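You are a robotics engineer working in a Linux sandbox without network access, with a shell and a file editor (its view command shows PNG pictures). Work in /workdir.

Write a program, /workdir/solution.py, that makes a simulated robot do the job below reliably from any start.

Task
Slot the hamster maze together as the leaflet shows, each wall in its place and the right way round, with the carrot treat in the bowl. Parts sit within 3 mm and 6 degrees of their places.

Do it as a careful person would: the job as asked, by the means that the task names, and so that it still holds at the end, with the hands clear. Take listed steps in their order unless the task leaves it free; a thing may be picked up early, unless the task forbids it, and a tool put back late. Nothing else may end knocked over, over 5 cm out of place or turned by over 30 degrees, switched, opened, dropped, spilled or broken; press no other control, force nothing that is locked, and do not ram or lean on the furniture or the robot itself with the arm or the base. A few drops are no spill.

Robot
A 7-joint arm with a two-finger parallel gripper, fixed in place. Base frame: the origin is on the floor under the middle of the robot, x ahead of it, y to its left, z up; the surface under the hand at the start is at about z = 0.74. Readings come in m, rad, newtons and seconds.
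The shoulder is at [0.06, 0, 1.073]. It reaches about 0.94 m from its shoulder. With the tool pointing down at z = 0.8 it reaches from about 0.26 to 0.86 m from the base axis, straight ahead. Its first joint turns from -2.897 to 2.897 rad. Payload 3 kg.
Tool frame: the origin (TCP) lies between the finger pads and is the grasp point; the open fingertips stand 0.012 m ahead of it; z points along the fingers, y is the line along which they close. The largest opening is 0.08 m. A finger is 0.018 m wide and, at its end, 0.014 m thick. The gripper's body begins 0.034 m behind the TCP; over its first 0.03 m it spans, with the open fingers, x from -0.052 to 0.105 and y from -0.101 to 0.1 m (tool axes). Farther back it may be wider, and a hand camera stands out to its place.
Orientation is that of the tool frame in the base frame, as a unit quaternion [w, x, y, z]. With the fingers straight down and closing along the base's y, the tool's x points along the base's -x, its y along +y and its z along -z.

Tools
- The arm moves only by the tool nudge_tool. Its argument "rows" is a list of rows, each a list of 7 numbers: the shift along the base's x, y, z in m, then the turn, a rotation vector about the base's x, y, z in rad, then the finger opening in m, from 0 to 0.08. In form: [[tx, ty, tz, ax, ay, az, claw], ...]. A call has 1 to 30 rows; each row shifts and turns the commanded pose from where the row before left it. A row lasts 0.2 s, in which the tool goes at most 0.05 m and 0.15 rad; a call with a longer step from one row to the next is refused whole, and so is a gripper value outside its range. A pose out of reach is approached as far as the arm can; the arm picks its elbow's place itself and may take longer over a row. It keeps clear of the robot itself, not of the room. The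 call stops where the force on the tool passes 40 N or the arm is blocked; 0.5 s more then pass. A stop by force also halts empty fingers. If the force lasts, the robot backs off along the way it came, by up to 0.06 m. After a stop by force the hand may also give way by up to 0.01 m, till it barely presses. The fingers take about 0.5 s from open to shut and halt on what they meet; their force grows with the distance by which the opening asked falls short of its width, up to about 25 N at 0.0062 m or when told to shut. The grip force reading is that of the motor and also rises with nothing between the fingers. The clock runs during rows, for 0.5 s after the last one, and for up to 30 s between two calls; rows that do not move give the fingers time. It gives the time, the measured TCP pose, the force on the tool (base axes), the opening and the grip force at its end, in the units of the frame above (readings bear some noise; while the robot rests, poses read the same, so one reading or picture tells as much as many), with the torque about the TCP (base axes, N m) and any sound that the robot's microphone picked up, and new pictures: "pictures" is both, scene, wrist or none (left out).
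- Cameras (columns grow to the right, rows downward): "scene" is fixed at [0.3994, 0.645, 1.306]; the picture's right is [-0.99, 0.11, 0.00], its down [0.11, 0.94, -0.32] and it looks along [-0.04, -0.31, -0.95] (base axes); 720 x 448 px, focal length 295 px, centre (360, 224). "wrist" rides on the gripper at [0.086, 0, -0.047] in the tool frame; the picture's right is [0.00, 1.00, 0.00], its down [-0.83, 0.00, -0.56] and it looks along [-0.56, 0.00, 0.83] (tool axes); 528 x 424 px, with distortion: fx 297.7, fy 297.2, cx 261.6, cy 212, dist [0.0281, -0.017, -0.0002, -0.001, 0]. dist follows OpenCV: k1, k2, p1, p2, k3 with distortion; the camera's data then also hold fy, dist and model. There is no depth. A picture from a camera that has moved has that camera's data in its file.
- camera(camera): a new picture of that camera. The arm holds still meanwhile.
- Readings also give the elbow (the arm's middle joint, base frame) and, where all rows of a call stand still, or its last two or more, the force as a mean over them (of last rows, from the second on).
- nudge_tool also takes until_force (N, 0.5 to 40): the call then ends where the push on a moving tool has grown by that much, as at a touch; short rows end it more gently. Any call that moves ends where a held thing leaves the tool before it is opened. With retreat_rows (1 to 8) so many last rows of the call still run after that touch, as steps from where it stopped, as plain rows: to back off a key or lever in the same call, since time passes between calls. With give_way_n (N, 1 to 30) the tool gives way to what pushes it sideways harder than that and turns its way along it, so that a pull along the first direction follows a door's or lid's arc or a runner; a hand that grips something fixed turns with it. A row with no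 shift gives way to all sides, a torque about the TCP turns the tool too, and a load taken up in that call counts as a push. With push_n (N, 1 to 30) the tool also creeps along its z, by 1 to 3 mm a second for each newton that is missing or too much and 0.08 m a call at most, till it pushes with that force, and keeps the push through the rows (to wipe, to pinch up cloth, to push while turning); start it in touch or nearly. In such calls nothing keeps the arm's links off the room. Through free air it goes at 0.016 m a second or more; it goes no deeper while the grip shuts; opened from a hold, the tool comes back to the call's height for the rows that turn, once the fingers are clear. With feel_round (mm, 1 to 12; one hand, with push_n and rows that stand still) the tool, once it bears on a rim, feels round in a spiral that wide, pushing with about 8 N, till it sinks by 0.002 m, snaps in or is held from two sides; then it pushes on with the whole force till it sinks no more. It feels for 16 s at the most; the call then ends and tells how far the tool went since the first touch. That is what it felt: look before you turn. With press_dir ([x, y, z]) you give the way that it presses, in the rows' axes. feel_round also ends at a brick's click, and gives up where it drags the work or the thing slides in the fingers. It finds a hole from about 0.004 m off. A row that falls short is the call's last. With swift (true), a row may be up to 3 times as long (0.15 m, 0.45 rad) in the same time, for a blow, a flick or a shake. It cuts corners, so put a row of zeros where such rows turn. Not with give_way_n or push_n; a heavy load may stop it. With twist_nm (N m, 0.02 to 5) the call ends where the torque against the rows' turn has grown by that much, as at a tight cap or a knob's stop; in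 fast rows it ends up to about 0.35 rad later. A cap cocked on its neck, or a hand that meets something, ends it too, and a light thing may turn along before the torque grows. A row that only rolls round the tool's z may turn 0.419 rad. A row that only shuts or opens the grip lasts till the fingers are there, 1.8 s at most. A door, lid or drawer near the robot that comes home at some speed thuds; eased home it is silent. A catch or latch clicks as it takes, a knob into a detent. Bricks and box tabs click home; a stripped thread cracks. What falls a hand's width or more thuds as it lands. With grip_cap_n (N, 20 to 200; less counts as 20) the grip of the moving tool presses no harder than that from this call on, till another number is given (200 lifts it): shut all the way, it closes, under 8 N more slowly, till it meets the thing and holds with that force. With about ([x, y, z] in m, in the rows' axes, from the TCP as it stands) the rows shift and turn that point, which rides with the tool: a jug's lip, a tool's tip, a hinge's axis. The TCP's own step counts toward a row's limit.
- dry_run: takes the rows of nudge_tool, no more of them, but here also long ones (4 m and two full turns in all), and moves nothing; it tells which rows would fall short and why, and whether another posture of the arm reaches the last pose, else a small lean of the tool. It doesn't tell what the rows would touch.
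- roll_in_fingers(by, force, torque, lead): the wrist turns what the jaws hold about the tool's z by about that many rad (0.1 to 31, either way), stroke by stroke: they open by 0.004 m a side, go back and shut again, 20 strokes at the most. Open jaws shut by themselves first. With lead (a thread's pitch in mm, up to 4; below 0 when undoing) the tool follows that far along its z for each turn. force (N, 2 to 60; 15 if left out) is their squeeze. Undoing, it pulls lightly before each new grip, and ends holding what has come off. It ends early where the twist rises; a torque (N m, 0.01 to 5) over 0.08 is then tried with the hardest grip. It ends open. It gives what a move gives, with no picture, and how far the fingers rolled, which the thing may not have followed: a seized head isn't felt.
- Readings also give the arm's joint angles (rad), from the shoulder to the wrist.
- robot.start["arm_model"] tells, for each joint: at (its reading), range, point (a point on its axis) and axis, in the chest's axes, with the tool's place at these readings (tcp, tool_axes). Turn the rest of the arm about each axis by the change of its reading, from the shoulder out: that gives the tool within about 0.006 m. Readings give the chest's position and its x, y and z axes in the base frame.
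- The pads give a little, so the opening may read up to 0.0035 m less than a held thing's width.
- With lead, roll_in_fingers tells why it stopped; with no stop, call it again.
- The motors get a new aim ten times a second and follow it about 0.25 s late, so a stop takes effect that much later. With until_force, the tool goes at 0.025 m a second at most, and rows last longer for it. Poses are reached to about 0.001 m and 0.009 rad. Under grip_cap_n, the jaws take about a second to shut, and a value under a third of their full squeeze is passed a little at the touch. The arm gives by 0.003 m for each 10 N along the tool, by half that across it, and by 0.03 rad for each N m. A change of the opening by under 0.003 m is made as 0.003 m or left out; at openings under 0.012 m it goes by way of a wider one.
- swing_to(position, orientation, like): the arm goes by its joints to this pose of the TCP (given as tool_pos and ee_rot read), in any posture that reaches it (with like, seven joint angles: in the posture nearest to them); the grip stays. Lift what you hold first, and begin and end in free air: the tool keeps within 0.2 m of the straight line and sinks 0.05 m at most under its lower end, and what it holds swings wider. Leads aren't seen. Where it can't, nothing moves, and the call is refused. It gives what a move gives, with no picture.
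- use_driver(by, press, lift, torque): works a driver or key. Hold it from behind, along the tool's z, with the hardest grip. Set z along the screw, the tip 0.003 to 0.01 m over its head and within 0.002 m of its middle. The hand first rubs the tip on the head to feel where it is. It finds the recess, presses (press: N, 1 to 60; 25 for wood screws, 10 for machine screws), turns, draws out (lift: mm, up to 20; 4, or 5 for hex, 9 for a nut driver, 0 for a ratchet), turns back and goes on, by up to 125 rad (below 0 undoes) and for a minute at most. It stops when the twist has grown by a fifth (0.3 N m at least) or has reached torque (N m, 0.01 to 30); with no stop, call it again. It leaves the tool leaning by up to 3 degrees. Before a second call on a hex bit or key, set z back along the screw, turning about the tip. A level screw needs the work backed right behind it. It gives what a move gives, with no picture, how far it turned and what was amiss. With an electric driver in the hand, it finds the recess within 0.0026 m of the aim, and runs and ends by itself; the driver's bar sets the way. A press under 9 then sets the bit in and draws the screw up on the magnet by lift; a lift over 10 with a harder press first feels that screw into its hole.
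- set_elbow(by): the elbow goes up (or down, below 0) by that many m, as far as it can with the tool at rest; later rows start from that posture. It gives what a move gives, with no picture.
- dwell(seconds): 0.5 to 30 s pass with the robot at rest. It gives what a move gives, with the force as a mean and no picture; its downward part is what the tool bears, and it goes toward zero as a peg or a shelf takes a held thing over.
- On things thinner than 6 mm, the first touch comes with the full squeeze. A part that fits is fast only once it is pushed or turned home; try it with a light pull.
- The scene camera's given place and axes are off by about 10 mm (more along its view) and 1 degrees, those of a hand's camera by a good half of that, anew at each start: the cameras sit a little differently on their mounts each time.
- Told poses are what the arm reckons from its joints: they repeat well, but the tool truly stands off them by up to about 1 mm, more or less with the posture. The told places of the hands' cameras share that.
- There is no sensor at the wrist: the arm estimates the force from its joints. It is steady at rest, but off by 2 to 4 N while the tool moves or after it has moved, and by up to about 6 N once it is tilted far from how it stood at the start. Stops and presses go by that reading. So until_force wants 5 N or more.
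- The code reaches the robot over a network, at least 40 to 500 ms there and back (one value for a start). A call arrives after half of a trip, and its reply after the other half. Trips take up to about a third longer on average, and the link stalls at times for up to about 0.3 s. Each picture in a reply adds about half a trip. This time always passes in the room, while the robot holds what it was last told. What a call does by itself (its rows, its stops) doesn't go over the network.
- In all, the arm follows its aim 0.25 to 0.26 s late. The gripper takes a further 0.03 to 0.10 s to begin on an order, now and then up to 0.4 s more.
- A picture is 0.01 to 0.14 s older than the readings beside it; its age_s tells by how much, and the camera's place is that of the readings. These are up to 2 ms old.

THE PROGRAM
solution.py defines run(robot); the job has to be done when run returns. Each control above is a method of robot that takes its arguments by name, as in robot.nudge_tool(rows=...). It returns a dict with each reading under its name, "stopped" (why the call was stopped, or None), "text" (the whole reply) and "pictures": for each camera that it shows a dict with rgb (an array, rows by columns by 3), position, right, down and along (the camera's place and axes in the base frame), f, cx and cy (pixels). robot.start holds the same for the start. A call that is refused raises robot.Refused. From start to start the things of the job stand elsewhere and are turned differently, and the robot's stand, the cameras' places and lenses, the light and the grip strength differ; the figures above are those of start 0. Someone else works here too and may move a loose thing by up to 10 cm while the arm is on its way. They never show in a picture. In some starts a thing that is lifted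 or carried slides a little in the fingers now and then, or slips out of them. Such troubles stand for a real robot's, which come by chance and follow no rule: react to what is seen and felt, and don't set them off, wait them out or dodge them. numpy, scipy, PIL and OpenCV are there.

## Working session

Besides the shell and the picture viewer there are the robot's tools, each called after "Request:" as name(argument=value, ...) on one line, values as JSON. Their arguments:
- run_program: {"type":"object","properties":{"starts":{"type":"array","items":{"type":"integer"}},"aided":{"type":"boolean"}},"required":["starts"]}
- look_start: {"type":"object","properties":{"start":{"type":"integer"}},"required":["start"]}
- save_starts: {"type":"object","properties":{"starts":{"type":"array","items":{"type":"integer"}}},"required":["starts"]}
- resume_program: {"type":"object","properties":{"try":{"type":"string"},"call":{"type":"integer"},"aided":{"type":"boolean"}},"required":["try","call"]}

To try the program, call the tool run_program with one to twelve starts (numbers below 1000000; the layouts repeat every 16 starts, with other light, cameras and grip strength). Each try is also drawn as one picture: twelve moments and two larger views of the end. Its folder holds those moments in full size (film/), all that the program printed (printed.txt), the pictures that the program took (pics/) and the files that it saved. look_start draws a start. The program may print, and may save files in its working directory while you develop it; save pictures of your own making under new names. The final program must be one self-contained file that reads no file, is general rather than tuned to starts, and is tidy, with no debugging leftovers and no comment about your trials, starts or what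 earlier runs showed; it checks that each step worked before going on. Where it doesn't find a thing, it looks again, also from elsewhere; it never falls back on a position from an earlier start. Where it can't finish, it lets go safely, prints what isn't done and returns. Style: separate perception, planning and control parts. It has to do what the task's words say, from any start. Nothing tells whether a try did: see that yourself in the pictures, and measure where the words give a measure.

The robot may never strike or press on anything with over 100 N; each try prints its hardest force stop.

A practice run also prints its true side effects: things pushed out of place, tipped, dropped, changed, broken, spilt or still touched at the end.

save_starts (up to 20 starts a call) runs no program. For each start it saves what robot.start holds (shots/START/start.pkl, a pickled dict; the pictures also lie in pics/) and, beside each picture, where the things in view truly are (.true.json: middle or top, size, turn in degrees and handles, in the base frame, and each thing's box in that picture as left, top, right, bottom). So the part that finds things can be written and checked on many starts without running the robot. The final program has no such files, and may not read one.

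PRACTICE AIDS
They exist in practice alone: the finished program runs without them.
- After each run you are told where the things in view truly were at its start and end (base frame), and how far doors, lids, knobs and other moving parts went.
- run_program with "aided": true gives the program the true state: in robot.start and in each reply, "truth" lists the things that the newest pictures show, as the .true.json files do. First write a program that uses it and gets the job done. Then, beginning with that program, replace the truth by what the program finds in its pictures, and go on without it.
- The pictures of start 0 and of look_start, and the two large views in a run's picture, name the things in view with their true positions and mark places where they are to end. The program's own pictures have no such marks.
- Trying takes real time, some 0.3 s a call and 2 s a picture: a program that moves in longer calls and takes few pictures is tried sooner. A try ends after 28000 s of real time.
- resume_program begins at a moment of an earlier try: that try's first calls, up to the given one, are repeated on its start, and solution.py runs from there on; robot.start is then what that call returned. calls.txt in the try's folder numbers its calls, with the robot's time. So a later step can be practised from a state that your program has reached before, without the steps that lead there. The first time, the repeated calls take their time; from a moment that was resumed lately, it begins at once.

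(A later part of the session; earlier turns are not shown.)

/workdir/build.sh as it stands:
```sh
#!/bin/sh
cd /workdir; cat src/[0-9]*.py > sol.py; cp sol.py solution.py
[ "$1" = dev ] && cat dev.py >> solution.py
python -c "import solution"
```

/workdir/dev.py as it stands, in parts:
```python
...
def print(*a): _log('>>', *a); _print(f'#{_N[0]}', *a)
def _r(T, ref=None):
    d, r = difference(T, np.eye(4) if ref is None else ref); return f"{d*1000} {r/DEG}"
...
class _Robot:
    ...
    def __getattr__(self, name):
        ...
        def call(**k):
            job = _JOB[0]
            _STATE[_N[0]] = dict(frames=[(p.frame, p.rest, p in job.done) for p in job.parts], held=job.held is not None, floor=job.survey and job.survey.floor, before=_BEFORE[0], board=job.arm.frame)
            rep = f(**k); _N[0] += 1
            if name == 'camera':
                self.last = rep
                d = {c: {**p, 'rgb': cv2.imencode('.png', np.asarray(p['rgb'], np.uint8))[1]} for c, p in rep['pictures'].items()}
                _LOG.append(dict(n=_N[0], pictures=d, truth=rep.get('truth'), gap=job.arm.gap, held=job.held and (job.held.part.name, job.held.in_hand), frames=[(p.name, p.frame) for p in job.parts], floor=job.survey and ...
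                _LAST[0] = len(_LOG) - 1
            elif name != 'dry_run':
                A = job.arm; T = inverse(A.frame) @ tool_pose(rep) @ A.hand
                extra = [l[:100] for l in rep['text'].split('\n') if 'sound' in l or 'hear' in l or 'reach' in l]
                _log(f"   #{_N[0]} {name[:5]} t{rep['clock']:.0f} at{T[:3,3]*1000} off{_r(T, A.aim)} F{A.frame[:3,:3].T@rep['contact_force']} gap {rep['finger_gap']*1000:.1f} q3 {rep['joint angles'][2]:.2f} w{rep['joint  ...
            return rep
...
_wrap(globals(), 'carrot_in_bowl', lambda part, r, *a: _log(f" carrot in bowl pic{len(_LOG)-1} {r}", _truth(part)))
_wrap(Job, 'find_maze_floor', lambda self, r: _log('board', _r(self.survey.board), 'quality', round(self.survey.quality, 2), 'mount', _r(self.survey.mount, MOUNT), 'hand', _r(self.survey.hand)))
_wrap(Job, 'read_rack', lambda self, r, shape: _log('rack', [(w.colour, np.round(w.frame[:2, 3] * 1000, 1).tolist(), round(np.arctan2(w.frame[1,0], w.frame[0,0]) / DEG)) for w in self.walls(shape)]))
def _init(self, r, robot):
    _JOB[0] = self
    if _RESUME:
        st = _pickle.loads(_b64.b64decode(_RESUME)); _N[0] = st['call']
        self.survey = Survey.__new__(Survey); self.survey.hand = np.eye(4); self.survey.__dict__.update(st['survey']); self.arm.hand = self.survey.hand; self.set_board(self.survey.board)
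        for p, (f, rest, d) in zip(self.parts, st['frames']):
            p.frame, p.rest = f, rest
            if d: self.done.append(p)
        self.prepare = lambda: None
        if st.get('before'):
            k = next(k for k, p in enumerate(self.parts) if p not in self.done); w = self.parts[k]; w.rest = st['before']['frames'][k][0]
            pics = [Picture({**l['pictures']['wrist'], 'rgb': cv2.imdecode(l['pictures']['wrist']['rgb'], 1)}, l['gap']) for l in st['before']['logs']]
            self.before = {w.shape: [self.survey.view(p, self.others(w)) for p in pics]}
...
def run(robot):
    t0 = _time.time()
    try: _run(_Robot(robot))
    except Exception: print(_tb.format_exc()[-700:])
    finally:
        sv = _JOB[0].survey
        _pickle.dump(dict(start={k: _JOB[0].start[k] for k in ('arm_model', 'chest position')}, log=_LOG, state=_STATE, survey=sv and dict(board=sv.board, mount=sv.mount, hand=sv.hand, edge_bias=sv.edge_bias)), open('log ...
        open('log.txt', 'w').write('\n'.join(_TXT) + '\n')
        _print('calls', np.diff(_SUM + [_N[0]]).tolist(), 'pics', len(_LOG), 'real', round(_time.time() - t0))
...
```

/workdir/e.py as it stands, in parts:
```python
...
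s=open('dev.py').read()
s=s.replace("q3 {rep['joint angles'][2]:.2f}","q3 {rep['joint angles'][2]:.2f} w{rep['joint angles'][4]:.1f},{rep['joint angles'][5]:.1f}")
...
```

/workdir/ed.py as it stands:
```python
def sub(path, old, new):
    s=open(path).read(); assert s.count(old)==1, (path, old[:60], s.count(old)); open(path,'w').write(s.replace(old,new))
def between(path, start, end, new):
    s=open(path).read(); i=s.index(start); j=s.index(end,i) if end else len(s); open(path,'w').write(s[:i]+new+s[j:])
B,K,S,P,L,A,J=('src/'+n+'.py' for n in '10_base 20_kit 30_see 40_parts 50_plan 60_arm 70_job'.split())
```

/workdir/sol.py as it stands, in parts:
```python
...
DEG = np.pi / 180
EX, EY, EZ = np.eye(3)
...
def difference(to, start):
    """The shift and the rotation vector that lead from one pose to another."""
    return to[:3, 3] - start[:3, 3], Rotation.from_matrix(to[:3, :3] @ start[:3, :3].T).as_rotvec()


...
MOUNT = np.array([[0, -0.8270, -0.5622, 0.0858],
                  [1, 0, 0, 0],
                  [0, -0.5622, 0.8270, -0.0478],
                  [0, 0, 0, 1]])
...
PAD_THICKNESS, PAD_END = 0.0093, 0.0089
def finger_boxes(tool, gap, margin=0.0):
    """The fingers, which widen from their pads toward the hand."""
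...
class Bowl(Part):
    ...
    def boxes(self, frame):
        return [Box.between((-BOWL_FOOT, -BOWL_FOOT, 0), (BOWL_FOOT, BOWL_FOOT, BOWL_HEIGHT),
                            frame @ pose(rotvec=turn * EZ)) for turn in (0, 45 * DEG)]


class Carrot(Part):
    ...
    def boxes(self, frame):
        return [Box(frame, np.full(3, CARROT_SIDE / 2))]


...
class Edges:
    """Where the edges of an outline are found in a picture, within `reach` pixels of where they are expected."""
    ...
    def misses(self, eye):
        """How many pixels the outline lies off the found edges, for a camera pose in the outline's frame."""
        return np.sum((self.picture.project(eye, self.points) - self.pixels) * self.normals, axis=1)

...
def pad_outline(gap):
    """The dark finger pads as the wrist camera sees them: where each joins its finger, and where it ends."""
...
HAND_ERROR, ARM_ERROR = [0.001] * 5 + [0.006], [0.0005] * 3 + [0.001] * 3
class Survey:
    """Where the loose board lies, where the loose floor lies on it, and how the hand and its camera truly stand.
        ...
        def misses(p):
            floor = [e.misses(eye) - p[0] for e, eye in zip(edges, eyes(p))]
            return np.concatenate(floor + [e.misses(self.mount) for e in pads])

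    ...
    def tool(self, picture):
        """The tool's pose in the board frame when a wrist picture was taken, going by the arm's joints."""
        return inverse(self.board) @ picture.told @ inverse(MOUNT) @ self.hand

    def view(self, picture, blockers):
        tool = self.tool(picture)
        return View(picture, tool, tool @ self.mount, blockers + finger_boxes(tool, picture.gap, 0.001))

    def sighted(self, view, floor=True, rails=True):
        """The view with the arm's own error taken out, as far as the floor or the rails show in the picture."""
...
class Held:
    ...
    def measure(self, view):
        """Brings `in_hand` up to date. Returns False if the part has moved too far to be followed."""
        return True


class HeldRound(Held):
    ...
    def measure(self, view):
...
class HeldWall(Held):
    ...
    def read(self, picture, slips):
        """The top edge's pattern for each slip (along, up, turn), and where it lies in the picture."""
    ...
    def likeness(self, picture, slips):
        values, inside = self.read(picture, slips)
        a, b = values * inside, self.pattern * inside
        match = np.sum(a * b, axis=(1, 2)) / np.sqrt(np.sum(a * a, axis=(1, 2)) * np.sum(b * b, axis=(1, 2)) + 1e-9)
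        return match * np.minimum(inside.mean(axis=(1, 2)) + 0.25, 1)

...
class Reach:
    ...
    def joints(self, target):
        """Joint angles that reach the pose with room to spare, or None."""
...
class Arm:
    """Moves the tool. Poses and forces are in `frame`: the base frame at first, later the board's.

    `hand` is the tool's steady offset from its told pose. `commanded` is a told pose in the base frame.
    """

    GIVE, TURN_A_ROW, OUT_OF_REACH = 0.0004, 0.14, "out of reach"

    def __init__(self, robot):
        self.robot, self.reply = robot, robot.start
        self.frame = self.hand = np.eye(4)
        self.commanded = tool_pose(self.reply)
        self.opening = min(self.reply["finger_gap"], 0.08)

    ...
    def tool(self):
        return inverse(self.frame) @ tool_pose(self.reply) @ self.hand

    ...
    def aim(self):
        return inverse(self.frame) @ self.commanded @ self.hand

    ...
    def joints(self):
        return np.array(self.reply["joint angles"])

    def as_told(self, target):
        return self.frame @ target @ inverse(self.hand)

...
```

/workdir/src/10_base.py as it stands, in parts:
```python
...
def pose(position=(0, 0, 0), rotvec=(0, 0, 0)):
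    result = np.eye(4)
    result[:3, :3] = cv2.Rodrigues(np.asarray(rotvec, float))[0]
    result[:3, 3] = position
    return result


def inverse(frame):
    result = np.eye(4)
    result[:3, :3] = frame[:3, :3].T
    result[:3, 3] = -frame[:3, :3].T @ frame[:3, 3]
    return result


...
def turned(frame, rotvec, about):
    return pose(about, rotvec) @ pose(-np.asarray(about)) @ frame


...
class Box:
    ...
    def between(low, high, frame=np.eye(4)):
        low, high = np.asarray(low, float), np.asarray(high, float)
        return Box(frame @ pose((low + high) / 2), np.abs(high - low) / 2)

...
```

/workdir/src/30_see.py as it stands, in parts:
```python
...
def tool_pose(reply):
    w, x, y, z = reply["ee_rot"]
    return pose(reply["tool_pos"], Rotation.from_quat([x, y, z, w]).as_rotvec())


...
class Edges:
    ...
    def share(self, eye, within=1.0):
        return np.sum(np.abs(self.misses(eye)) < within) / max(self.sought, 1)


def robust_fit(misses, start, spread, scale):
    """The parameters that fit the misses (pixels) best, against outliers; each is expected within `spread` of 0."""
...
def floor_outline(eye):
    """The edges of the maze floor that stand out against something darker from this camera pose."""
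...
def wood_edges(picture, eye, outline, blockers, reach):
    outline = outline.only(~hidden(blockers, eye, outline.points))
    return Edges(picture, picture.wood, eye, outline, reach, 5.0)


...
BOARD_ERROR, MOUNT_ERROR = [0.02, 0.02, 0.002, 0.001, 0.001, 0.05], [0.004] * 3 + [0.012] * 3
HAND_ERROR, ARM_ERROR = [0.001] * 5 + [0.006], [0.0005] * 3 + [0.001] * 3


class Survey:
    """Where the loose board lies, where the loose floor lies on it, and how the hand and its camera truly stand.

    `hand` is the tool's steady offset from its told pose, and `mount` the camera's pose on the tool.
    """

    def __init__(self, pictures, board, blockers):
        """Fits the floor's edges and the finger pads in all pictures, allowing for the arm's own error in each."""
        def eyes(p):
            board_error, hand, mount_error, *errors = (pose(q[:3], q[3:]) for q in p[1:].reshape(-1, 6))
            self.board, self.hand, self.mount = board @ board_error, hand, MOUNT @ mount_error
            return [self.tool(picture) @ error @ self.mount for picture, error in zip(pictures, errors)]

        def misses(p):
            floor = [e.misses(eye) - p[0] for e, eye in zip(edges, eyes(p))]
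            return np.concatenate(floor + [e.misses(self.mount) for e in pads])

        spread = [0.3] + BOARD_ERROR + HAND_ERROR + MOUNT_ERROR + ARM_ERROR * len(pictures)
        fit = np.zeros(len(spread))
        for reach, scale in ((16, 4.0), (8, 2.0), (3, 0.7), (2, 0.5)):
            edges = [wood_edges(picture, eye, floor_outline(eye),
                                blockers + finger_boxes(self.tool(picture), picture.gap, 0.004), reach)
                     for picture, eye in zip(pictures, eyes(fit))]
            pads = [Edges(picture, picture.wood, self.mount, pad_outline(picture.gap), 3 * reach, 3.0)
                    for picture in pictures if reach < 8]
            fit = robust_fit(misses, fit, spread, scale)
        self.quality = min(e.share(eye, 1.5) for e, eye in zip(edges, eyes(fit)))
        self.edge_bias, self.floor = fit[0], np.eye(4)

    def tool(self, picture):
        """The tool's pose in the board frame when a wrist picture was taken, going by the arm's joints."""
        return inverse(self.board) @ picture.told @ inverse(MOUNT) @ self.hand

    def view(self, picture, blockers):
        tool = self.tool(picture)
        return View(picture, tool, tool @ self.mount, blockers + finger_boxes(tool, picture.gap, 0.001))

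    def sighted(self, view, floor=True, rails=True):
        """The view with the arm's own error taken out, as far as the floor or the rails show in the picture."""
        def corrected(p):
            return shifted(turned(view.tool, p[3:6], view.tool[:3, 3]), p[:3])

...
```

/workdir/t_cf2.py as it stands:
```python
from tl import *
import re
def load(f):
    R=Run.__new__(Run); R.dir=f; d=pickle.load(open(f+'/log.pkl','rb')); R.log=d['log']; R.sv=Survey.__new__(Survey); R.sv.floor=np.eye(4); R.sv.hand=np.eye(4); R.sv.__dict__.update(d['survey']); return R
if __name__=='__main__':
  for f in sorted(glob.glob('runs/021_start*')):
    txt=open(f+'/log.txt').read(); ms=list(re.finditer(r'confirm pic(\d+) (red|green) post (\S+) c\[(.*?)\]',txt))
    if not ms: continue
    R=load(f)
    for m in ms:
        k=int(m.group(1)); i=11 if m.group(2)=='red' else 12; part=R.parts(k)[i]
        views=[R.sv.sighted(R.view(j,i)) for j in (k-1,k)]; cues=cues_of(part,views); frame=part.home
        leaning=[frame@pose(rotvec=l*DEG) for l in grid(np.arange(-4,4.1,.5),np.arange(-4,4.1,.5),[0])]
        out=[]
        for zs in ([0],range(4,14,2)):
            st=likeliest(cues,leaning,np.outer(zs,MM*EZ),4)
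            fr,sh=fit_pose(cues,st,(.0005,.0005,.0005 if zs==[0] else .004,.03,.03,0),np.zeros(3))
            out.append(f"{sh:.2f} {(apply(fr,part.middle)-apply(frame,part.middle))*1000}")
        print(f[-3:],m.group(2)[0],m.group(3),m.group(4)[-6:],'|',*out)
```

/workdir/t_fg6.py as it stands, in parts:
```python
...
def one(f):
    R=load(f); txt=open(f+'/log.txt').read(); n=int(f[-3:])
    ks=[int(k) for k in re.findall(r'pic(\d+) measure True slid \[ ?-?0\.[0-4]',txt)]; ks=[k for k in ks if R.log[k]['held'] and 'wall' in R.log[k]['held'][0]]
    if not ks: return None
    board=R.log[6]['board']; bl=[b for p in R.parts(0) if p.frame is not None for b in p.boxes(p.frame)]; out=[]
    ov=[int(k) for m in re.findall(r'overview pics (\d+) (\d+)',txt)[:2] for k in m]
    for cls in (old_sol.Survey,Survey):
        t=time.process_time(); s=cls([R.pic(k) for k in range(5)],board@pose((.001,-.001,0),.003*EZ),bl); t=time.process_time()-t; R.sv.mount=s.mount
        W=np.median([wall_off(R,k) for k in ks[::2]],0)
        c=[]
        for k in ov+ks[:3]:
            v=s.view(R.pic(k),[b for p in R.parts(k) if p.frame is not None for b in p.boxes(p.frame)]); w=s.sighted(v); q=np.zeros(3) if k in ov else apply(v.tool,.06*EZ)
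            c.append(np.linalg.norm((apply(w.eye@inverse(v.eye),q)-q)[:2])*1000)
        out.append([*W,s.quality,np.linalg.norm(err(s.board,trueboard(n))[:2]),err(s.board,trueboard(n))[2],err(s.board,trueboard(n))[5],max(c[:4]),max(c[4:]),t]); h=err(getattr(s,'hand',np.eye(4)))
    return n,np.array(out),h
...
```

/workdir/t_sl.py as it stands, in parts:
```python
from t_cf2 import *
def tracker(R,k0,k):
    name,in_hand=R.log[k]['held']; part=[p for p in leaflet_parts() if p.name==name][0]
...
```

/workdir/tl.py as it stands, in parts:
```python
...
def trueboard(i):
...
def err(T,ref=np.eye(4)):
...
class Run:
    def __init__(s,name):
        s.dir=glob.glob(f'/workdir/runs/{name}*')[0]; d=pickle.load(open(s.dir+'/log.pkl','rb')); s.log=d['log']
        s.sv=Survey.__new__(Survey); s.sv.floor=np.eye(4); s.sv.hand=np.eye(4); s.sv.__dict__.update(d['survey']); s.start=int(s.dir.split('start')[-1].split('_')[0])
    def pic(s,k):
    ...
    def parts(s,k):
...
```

```bash
cd /workdir; cat > t_fg7.py <<'E'
from t_sl import *
import sol,re
for f in ('runs/053_start190','runs/046_start169','runs/053_start188'):
    R=load(f); n=int(f[-3:]); board=R.log[6]['board']; bl=[b for p in R.parts(0) if p.frame is not None for b in p.boxes(p.frame)]
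    pics=[R.pic(k) for k in range(5)]; s=Survey(pics,board,bl); print(n,'board',err(s.board,trueboard(n)),'hand',err(s.hand))
    for p in pics:
        e=Edges(p,p.wood,s.mount,pad_outline(p.gap),6,3.); m=e.misses(s.mount); tip=abs(e.points[:,2]-PAD_END)<1e-6; L=e.points[:,1]<0
        print('   pads',np.array([np.median(m[a&b]) if (a&b).any() else 9 for a in (~tip,tip) for b in (L,~L)]),end='')
    print(); s.board=trueboard(n); s.hand=np.eye(4); old=list(sol.ARM_ERROR); sol.ARM_ERROR[:]=[.003]*3+[.01]*3
    ov=[int(k) for m in re.findall(r'overview pics (\d+) (\d+)',open(f+'/log.txt').read())[:2] for k in m]
    for k in list(range(5))+ov:
        v=s.view(R.pic(k),[b for p in R.parts(k) if p.frame is not None for b in p.boxes(p.frame)]); w=s.sighted(s.sighted(v)); d,r=difference(w.tool,v.tool); print('  ',k,np.round(v.tool[:3,3]*1000),d*1000,r/DEG)
    sol.ARM_ERROR[:]=old
E
python t_fg7.py | sed -E 's/ +/ /g'
```

```text
190 board [ 0.07 0.25 0.69 0.1 0.18 -0.49] hand [-0.08 -0.08 -0.22 0.03 -0.01 -0.15]
 pads [ 0.05 0.02 -2.64 -0.03] pads [-0.02 0.07 0.02 -2.61] pads [ 0.05 0.01 0.07 -4.52] pads [-0.07 -0.16 0.06 -0.05] pads [-0.01 0.05 0.01 -0.01]
 0 [ -6. -37. 225.] [-0.71 -0.02 -0.53] [-0.05 -0.27 0.62]
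 1 [110. 10. 189.] [-0.81 0.57 -0.16] [-0.23 -0.33 0.57]
 2 [-110. 10. 190.] [-0.19 0.53 -0.45] [-0.13 -0.28 0.57]
 3 [ 14. -18. 148.] [-0.92 -0.02 -0.7 ] [-0.17 -0.25 0.72]
 4 [ -9. -28. 147.] [-0.97 0.11 -0.43] [-0.04 -0.3 0.71]
 5 [215. -70. 302.] [-1.21 0.08 -0.54] [-0.19 -0.32 0.46]
 6 [ 41. 37. 309.] [-0.8 0.4 -0.01] [-0.21 -0.34 0.48]
 8 [-65. -69. 302.] [-0.44 -0.4 -0.78] [ 0.02 -0.23 0.54]
 9 [-240. 37. 310.] [-0.32 0.57 -0.31] [-0.01 -0.28 0.5 ]
169 board [-0.76 0.26 -0.02 -0. 0.02 -0.03] hand [-0.14 0.28 0.44 0.02 -0.01 -0.07]
 pads [ 0.08 -0.03 0.09 -1.89] pads [ 0.07 -0.03 -0.11 -2.7 ] pads [ 0.09 -0.03 -4.73 -3.16] pads [-0.33 0.14 0.13 0.12] pads [ 0. -0.02 0.05 0.16]
 0 [ -0. -28. 224.] [ 0.41 -0.16 -0.56] [ 0.05 -0.05 0.09]
 1 [110. 9. 189.] [ 0.2 -0.16 -0.39] [-0.07 -0.02 0.1 ]
 2 [-110. 9. 190.] [ 0.26 -0.47 -0.52] [ 0.02 -0.02 0.09]
 3 [ 14. -20. 147.] [ 0.6 -0.48 -0.4 ] [0.04 0.01 0.12]
 4 [ -9. -30. 147.] [ 0.75 0.07 -0.31] [-0.02 -0.05 0.1 ]
 5 [216. -68. 299.] [-0.21 -0.32 -0.28] [ 0.09 -0.11 0.05]
 6 [ 41. 38. 308.] [ 0.49 -0.04 -0.52] [-0.04 0.02 0.09]
 8 [-65. -68. 300.] [ 0.59 -0.53 -0.6 ] [0.11 0.03 0.1 ]
 9 [-239. 38. 308.] [ 0.68 0.46 -0.26] [-0.08 0. 0.1 ]
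188 board [ 0.24 -0.02 0.95 -0.01 0.01 -0.12] hand [ 0.08 0.13 -0.05 0.03 -0.01 -0.14]
 pads [ 0.03 -0.01 -0.02 -0.03] pads [ 0. -0.02 -0.06 -0.01] pads [ 0.03 -0.02 -0.03 9. ] pads [-0.1 0.01 -0. -0.02] pads [ 0.01 0.01 -0.02 0.03]
 0 [ 9. -35. 224.] [-0.48 -0.38 -1.12] [ 0.04 -0.08 0.26]
 1 [104. 16. 190.] [-0.83 0.05 -0.79] [-0.03 -0.03 0.24]
 2 [-116. 16. 190.] [-0.34 0.17 -0.72] [-0.01 0.03 0.24]
 3 [ 8. -12. 148.] [-0.09 -0.01 -0.78] [0.03 0.03 0.28]
 4 [-15. -22. 148.] [-0.21 0.04 -0.81] [-0.03 -0.04 0.28]
 5 [217. -68. 301.] [-0.71 0. -0.57] [ 0.11 -0.07 0.21]
 6 [ 43. 38. 310.] [-0.62 0.2 -1.3 ] [-0.09 -0.01 0.24]
 8 [-63. -68. 302.] [ 0.36 0.16 -0.29] [0.03 0.09 0.25]
 9 [-231. 9. 310.] [-0.2 -0.09 -0.82] [-0.08 0.04 0.24]
```

```bash
cd /workdir; grep -n "^def turned" -A8 src/10_base.py; python - <<'E'
from ed import *
between(S,"class Survey:","    def view(self, picture, blockers):",'''class Survey:
    """Where the loose board lies, where the loose floor lies on it, and how the hand and its camera truly stand.

    `skew` is the turn (base axes) by which the tool stands off its told poses, `mount` the camera's pose on the tool.
    """

    def __init__(self, pictures, board, blockers):
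        """Fits the floor's edges and the finger pads in all pictures, allowing for the arm's own error in each."""
        def eyes(p):
            board_error, mount_error, *errors = (pose(q[:3], q[3:]) for q in p[4:].reshape(-1, 6))
            self.edge_bias, self.skew, self.board, self.mount = p[0], p[1:4], board @ board_error, MOUNT @ mount_error
            return [self.tool(picture) @ error @ self.mount for picture, error in zip(pictures, errors)]

        def misses(p):
            floor = [e.misses(eye) - self.edge_bias for e, eye in zip(edges, eyes(p))]
            return np.concatenate(floor + [pads.misses(self.mount) * (reach < 8)])

        spread = [0.3] + SKEW_ERROR + BOARD_ERROR + MOUNT_ERROR + ARM_ERROR * len(pictures)
        fit, blend = np.zeros(len(spread)), np.mean([picture.wood for picture in pictures], axis=0)
        for reach, scale in ((16, 4.0), (8, 2.0), (3, 0.7), (2, 0.5)):
            edges = [wood_edges(picture, eye, floor_outline(eye),
                                blockers + finger_boxes(self.tool(picture), picture.gap, 0.004), reach)
                     for picture, eye in zip(pictures, eyes(fit))]
            pads = Edges(pictures[0], blend, self.mount, pad_outline(pictures[0].gap), 3 * reach, 3.0)
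            fit = robust_fit(misses, fit, spread, scale)
        self.quality = min(e.share(eye, 1.5) for e, eye in zip(edges, eyes(fit)))
        self.floor = np.eye(4)

    def tool(self, picture):
        """The tool's pose in the board frame when a wrist picture was taken, going by the arm's joints."""
        return inverse(self.board) @ turned(picture.told @ inverse(MOUNT), self.skew)

''')
sub(S,"HAND_ERROR, ARM_ERROR = [0.001] * 5 + [0.006],","SKEW_ERROR, ARM_ERROR = [0.003, 0.003, 0.005],")
sub(A,"`hand` is the tool's steady offset from its told pose. `commanded` is a told pose in the base frame.","`skew` is the turn by which the tool stands off its told poses. `commanded` is a told pose in the base frame.")
sub(A,"self.frame = self.hand = np.eye(4)","self.frame, self.skew = np.eye(4), np.zeros(3)")
sub(A,"@ tool_pose(self.reply) @ self.hand","@ turned(tool_pose(self.reply), self.skew)")
sub(A,"@ self.commanded @ self.hand","@ turned(self.commanded, self.skew)")
sub(A,"return self.frame @ target @ inverse(self.hand)","return turned(self.frame @ target, -self.skew)")
sub(J,"arm.hand = self.survey.hand","arm.skew = self.survey.skew")
s=open('dev.py').read()
s=s.replace("hand=sv.hand","skew=sv.skew").replace("'hand', _r(self.survey.hand)","'skew', np.round(self.survey.skew / DEG, 2).tolist()").replace("self.survey.hand = np.eye(4)","self.survey.skew = np.zeros(3)").replace("self.arm.hand = self.survey.hand","self.arm.skew = self.survey.skew").replace("tool_pose(rep) @ A.hand","turned(tool_pose(rep), A.skew)")
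open('dev.py','w').write(s)
for f in ('t_cf2.py','tl.py'):
    s=open(f).read().replace(".sv.hand=np.eye(4)",".sv.skew=np.zeros(3)"); open(f,'w').write(s)
s=open('t_fg6.py').read().replace("h=err(getattr(s,'hand',np.eye(4)))","h=getattr(s,'skew',np.zeros(3))/DEG")
open('t_fg6.py','w').write(s)
E

```

```text
53:def turned(frame, rotvec, about):
54-    return pose(about, rotvec) @ pose(-np.asarray(about)) @ frame
55-
56-
57-def difference(to, start):
58-    """The shift and the rotation vector that lead from one pose to another."""
59-    return to[:3, 3] - start[:3, 3], Rotation.from_matrix(to[:3, :3] @ start[:3, :3].T).as_rotvec()
60-
61-
```

```bash
cd /workdir; python - <<'E'
from ed import *
sub(B,'''def turned(frame, rotvec, about):
    return''','''def turned(frame, rotvec, about=None):
    """A pose turned about a point, or about its own origin."""
    about = frame[:3, 3] if about is None else about
    return''')
sub(B,"pose(-np.asarray(about))","pose(-np.asarray(about))")
sub(S,"turned(view.tool, p[3:6], view.tool[:3, 3])","turned(view.tool, p[3:6])")
E
grep -n "turned(" src/*.py | grep -v "def \|self.skew" | cut -c1-150; ./build.sh dev; OMP_NUM_THREADS=1 python t_fg6.py | sed -E 's/ +/ /g'
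```

```text
src/30_see.py:322:            return shifted(turned(view.tool, p[3:6]), p[:3])
src/50_plan.py:22:    return turned(tool, swing * pose(rotvec=yaw * EZ)[:3, 1], target)
src/50_plan.py:104:        shift, rest = difference(goal, turned(start, turn * EZ, start[:3, 3]))
src/50_plan.py:108:        return [shifted(turned(turned(start, k * rest, here), k * turn * EZ, here), k * shift)
src/50_plan.py:344:    return shifted(turned(frame, np.cross(EZ, frame[:3, :3:2] @ slope), apply(frame, spot)), -drop * EZ)
src/50_plan.py:407:        tool = turned(wall.frame @ hold, skew * axis, apply(wall.frame, hold[:3, 3]))
src/50_plan.py:463:    goal = shifted(turned(bowl.frame, -60 * DEG * bowl.frame[:3, 0], middle), 0.006 * EZ)
src/50_plan.py:476:        ways = [[turned(part.frame, side * turn * DEG * EZ, part.frame[:3, 3]) for turn in range(0, 100, 10)]
src/70_job.py:298:            if arm.move(shifted(turned(arm.aim, turn, frame[:3, 3]), shift), pace=0.015, rest=2, until_force=12):
src/70_job.py:307:        way = [shifted(turned(tool, turn * EZ, goal[:3, 3]), goal[:3, :2] @ (x, y)) for x, y, turn in steps]
near far q bxy bz yaw ovcorr heldcorr t
median abs [[0.15 0.2 0.91 0.43 0.61 0.04 0.45 0.3 0.38]
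 [0.07 0.1 0.93 0.38 0.53 0.05 0.5 0.21 1.15]]
p90 [[0.44 0.43 0.94 0.91 1.13 0.08 0.64 0.54 0.43]
 [0.2 0.28 0.96 0.67 0.97 0.1 0.66 0.39 1.25]]
max [[1.3 0.73 0.96 1.47 1.95 0.12 1.59 1.42 0.51]
 [0.9 0.8 0.97 1.13 1.56 0.12 0.83 0.63 1.34]]
min [[0. 0. 0.75 0.06 0. 0. 0.28 0.02 0.34]
 [0. 0. 0.76 0.08 0.02 0. 0.3 0.02 0.97]]
hand [ 0.02 -0.01 0.06] [0.05 0.04 0.09] [0.25 0.19 0.45]
146 [ 0.2 0.5 0.94 0.61 0.35 -0.06 0.5 0.51 1.27] [ 0.02 -0.04 0.07]
151 [-0.1 0.02 0.77 0.17 0.18 -0.1 0.41 0.18 1.13] [ 0.1 0.07 -0.17]
165 [-0.05 -0.8 0.96 0.37 0.82 0.01 0.52 0.21 1.28] [ 0.01 -0. -0. ]
168 [ 0.1 -0.7 0.96 0.64 0.02 -0.12 0.53 0.12 1.19] [ 0.04 -0.03 0.07]
185 [ 0.9 -0.15 0.95 0.13 0.64 -0.04 0.5 0.08 1.15] [ 0.01 -0.05 0.15]
188 [ 0.2 0.3 0.96 0.37 0.89 -0.07 0.53 0.17 1.16] [-0.03 0.02 0.17]
189 [-0. 0.15 0.96 0.55 0.72 -0.01 0.55 0.36 1.22] [-0.04 -0.01 0.14]
190 [ 0.05 0.05 0.92 0.68 0.49 -0.09 0.83 0.34 1. ] [-0.25 -0.19 0.45]
```

```bash
cd /workdir; python - <<'E'
from ed import *
sub(L,"turned(start, turn * EZ, start[:3, 3])","turned(start, turn * EZ)")
sub(L,"turned(part.frame, side * turn * DEG * EZ, part.frame[:3, 3])","turned(part.frame, side * turn * DEG * EZ)")
E
./build.sh dev; cat > t_tr.py <<'E'
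from t_sl import *
import re,sys,warnings; warnings.simplefilter('ignore')
from multiprocessing import Pool
def one(f):
    R=load(f); txt=open(f+'/log.txt').read(); n=int(f[-3:])
    board=R.log[6]['board']; bl=[b for p in R.parts(0) if p.frame is not None for b in p.boxes(p.frame)]
    pics=[R.pic(k) for k in range(5)]; s=Survey(pics,board,bl); R.sv.mount=s.mount
    q=[s.quality]+[Survey(pics,board@pose(g*.06*EY),bl).quality for g in (-1,1)] if len(sys.argv)>1 else [0]*3
    out=[]; last=-9
    for k,ok in re.findall(r'pic(\d+) measure (\w+)',txt):
        k=int(k)
        if 'wall' not in R.log[k]['held'][0]: continue
        if k!=last+1: h=tracker(R,k-1,k); k0=k-1
        last=k; v=R.view(k); r=h.measure(v); out.append((k0,k,ok=='True',r,h.likeness(v.picture,h.slip[None])[0],np.abs(h.slip[:2]).max()*1000))
    return n,q,out
if __name__=='__main__':
    res=Pool(4).map(one,sorted(glob.glob('runs/053*')+glob.glob('runs/04[346]*'))+glob.glob('runs/042_start131'))
    Q=np.array([r[1] for r in res]); print('right min',Q[:-1,0].min(),'wrong max',Q[:-1,1:].max(),'131',Q[-1])
    Ls=np.array([o[4] for r in res for o in r[2] if o[3]]); print(len(Ls),np.percentile(Ls,[0,.5,1,5,50]))
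    for n,q,out in res:
        b=[f"{o[0]}-{o[1]}:{int(o[2])}{int(o[3])} {o[4]:.2f}" for o in out if not o[3] or o[4]<.85 ]
        if b: print(n,b)
E
OMP_NUM_THREADS=1 python t_tr.py q
```

```text
multiprocessing.pool.RemoteTraceback: 
"""
Traceback (most recent call last):
  File "/workdir/t_tr.py", line 6, in one
    board=R.log[6]['board']; bl=[b for p in R.parts(0) if p.frame is not None for b in p.boxes(p.frame)]
          ~~~~~~~~^^^^^^^^^
KeyError: 'board'
"""

The above exception was the direct cause of the following exception:

Traceback (most recent call last):
  File "/workdir/t_tr.py", line 17, in <module>
    res=Pool(4).map(one,sorted(glob.glob('runs/053*')+glob.glob('runs/04[346]*'))+glob.glob('runs/042_start131'))
KeyError: 'board'
```

```bash
cd /workdir; cat t_tr.py
```

```text
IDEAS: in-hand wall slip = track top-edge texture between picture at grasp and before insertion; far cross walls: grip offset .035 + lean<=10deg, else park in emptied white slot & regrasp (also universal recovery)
src/50_plan,60_arm written; xsetup.py = experiment helpers. run 008 (start 15): all 4 long walls + white cross wall went in with vision alignment, low force
groove lateral tolerance ~+-.7mm (rests on top otherwise), x +-2..3; no friction fit; walls pivot in fingers at ~.2Nm; jam = one end on floor top (pressing doesn't help, shift toward low end). Long walls lean up to 2deg after release, cross wall chamfers cope. Vertical stiffness ~2N/mm. joint stick-slip +-.7mm/.25deg so alignment loop limit-cycles
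dry_run reply text: 'every row is in reach' / 'would fall short: ...'
from t_sl import *
import re,sys,warnings; warnings.simplefilter('ignore')
from multiprocessing import Pool
def one(f):
    R=load(f); txt=open(f+'/log.txt').read(); n=int(f[-3:])
    board=R.log[6]['board']; bl=[b for p in R.parts(0) if p.frame is not None for b in p.boxes(p.frame)]
    pics=[R.pic(k) for k in range(5)]; s=Survey(pics,board,bl); R.sv.mount=s.mount
    q=[s.quality]+[Survey(pics,board@pose(g*.06*EY),bl).quality for g in (-1,1)] if len(sys.argv)>1 else [0]*3
    out=[]; last=-9
    for k,ok in re.findall(r'pic(\d+) measure (\w+)',txt):
        k=int(k)
        if 'wall' not in R.log[k]['held'][0]: continue
        if k!=last+1: h=tracker(R,k-1,k); k0=k-1
        last=k; v=R.view(k); r=h.measure(v); out.append((k0,k,ok=='True',r,h.likeness(v.picture,h.slip[None])[0],np.abs(h.slip[:2]).max()*1000))
    return n,q,out
if __name__=='__main__':
    res=Pool(4).map(one,sorted(glob.glob('runs/053*')+glob.glob('runs/04[346]*'))+glob.glob('runs/042_start131'))
    Q=np.array([r[1] for r in res]); print('right min',Q[:-1,0].min(),'wrong max',Q[:-1,1:].max(),'131',Q[-1])
    Ls=np.array([o[4] for r in res for o in r[2] if o[3]]); print(len(Ls),np.percentile(Ls,[0,.5,1,5,50]))
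    for n,q,out in res:
        b=[f"{o[0]}-{o[1]}:{int(o[2])}{int(o[3])} {o[4]:.2f}" for o in out if not o[3] or o[4]<.85 ]
        if b: print(n,b)
```

```bash
cd /workdir; sed -i "s/board=R.log\[6\]\['board'\]/board=R.log[6].get('board',R.sv.board)/" t_tr.py; time OMP_NUM_THREADS=1 timeout 550 python t_tr.py q
```

```text
right min 0.7692307692307693 wrong max 0.6133720930232558 131 [0.55 0.97 0.29]
1839 [0.76 0.84 0.86 0.93 0.99]
140 ['68-69:00 -0.13']
152 ['39-40:00 0.09']
153 ['53-54:00 -0.02']
163 ['63-64:00 0.08']
169 ['63-67:11 0.84', '91-95:11 0.85']
188 ['49-50:00 0.15']
190 ['68-69:01 0.82', '93-94:01 0.76', '95-99:00 0.51', '137-146:11 0.76', '137-147:00 0.45', '167-172:10 0.16', '167-173:10 0.15', '167-174:11 0.84', '167-175:11 0.85', '167-178:11 0.80', '167-179:11 0.81', '167-180:01 0.83', '203-204:11 0.85', '203-205:11 0.85', '203-206:11 0.85', '220-226:11 0.84', '220-227:11 0.76', '238-258:00 -0.17', '267-278:00 -0.07', '287-297:10 0.17', '287-298:00 -0.19']
191 ['90-91:00 0.06', '100-101:00 -0.15']
192 ['79-80:00 -0.06']
real	3m2.080s
user	5m40.274s
sys	0m8.733s
```

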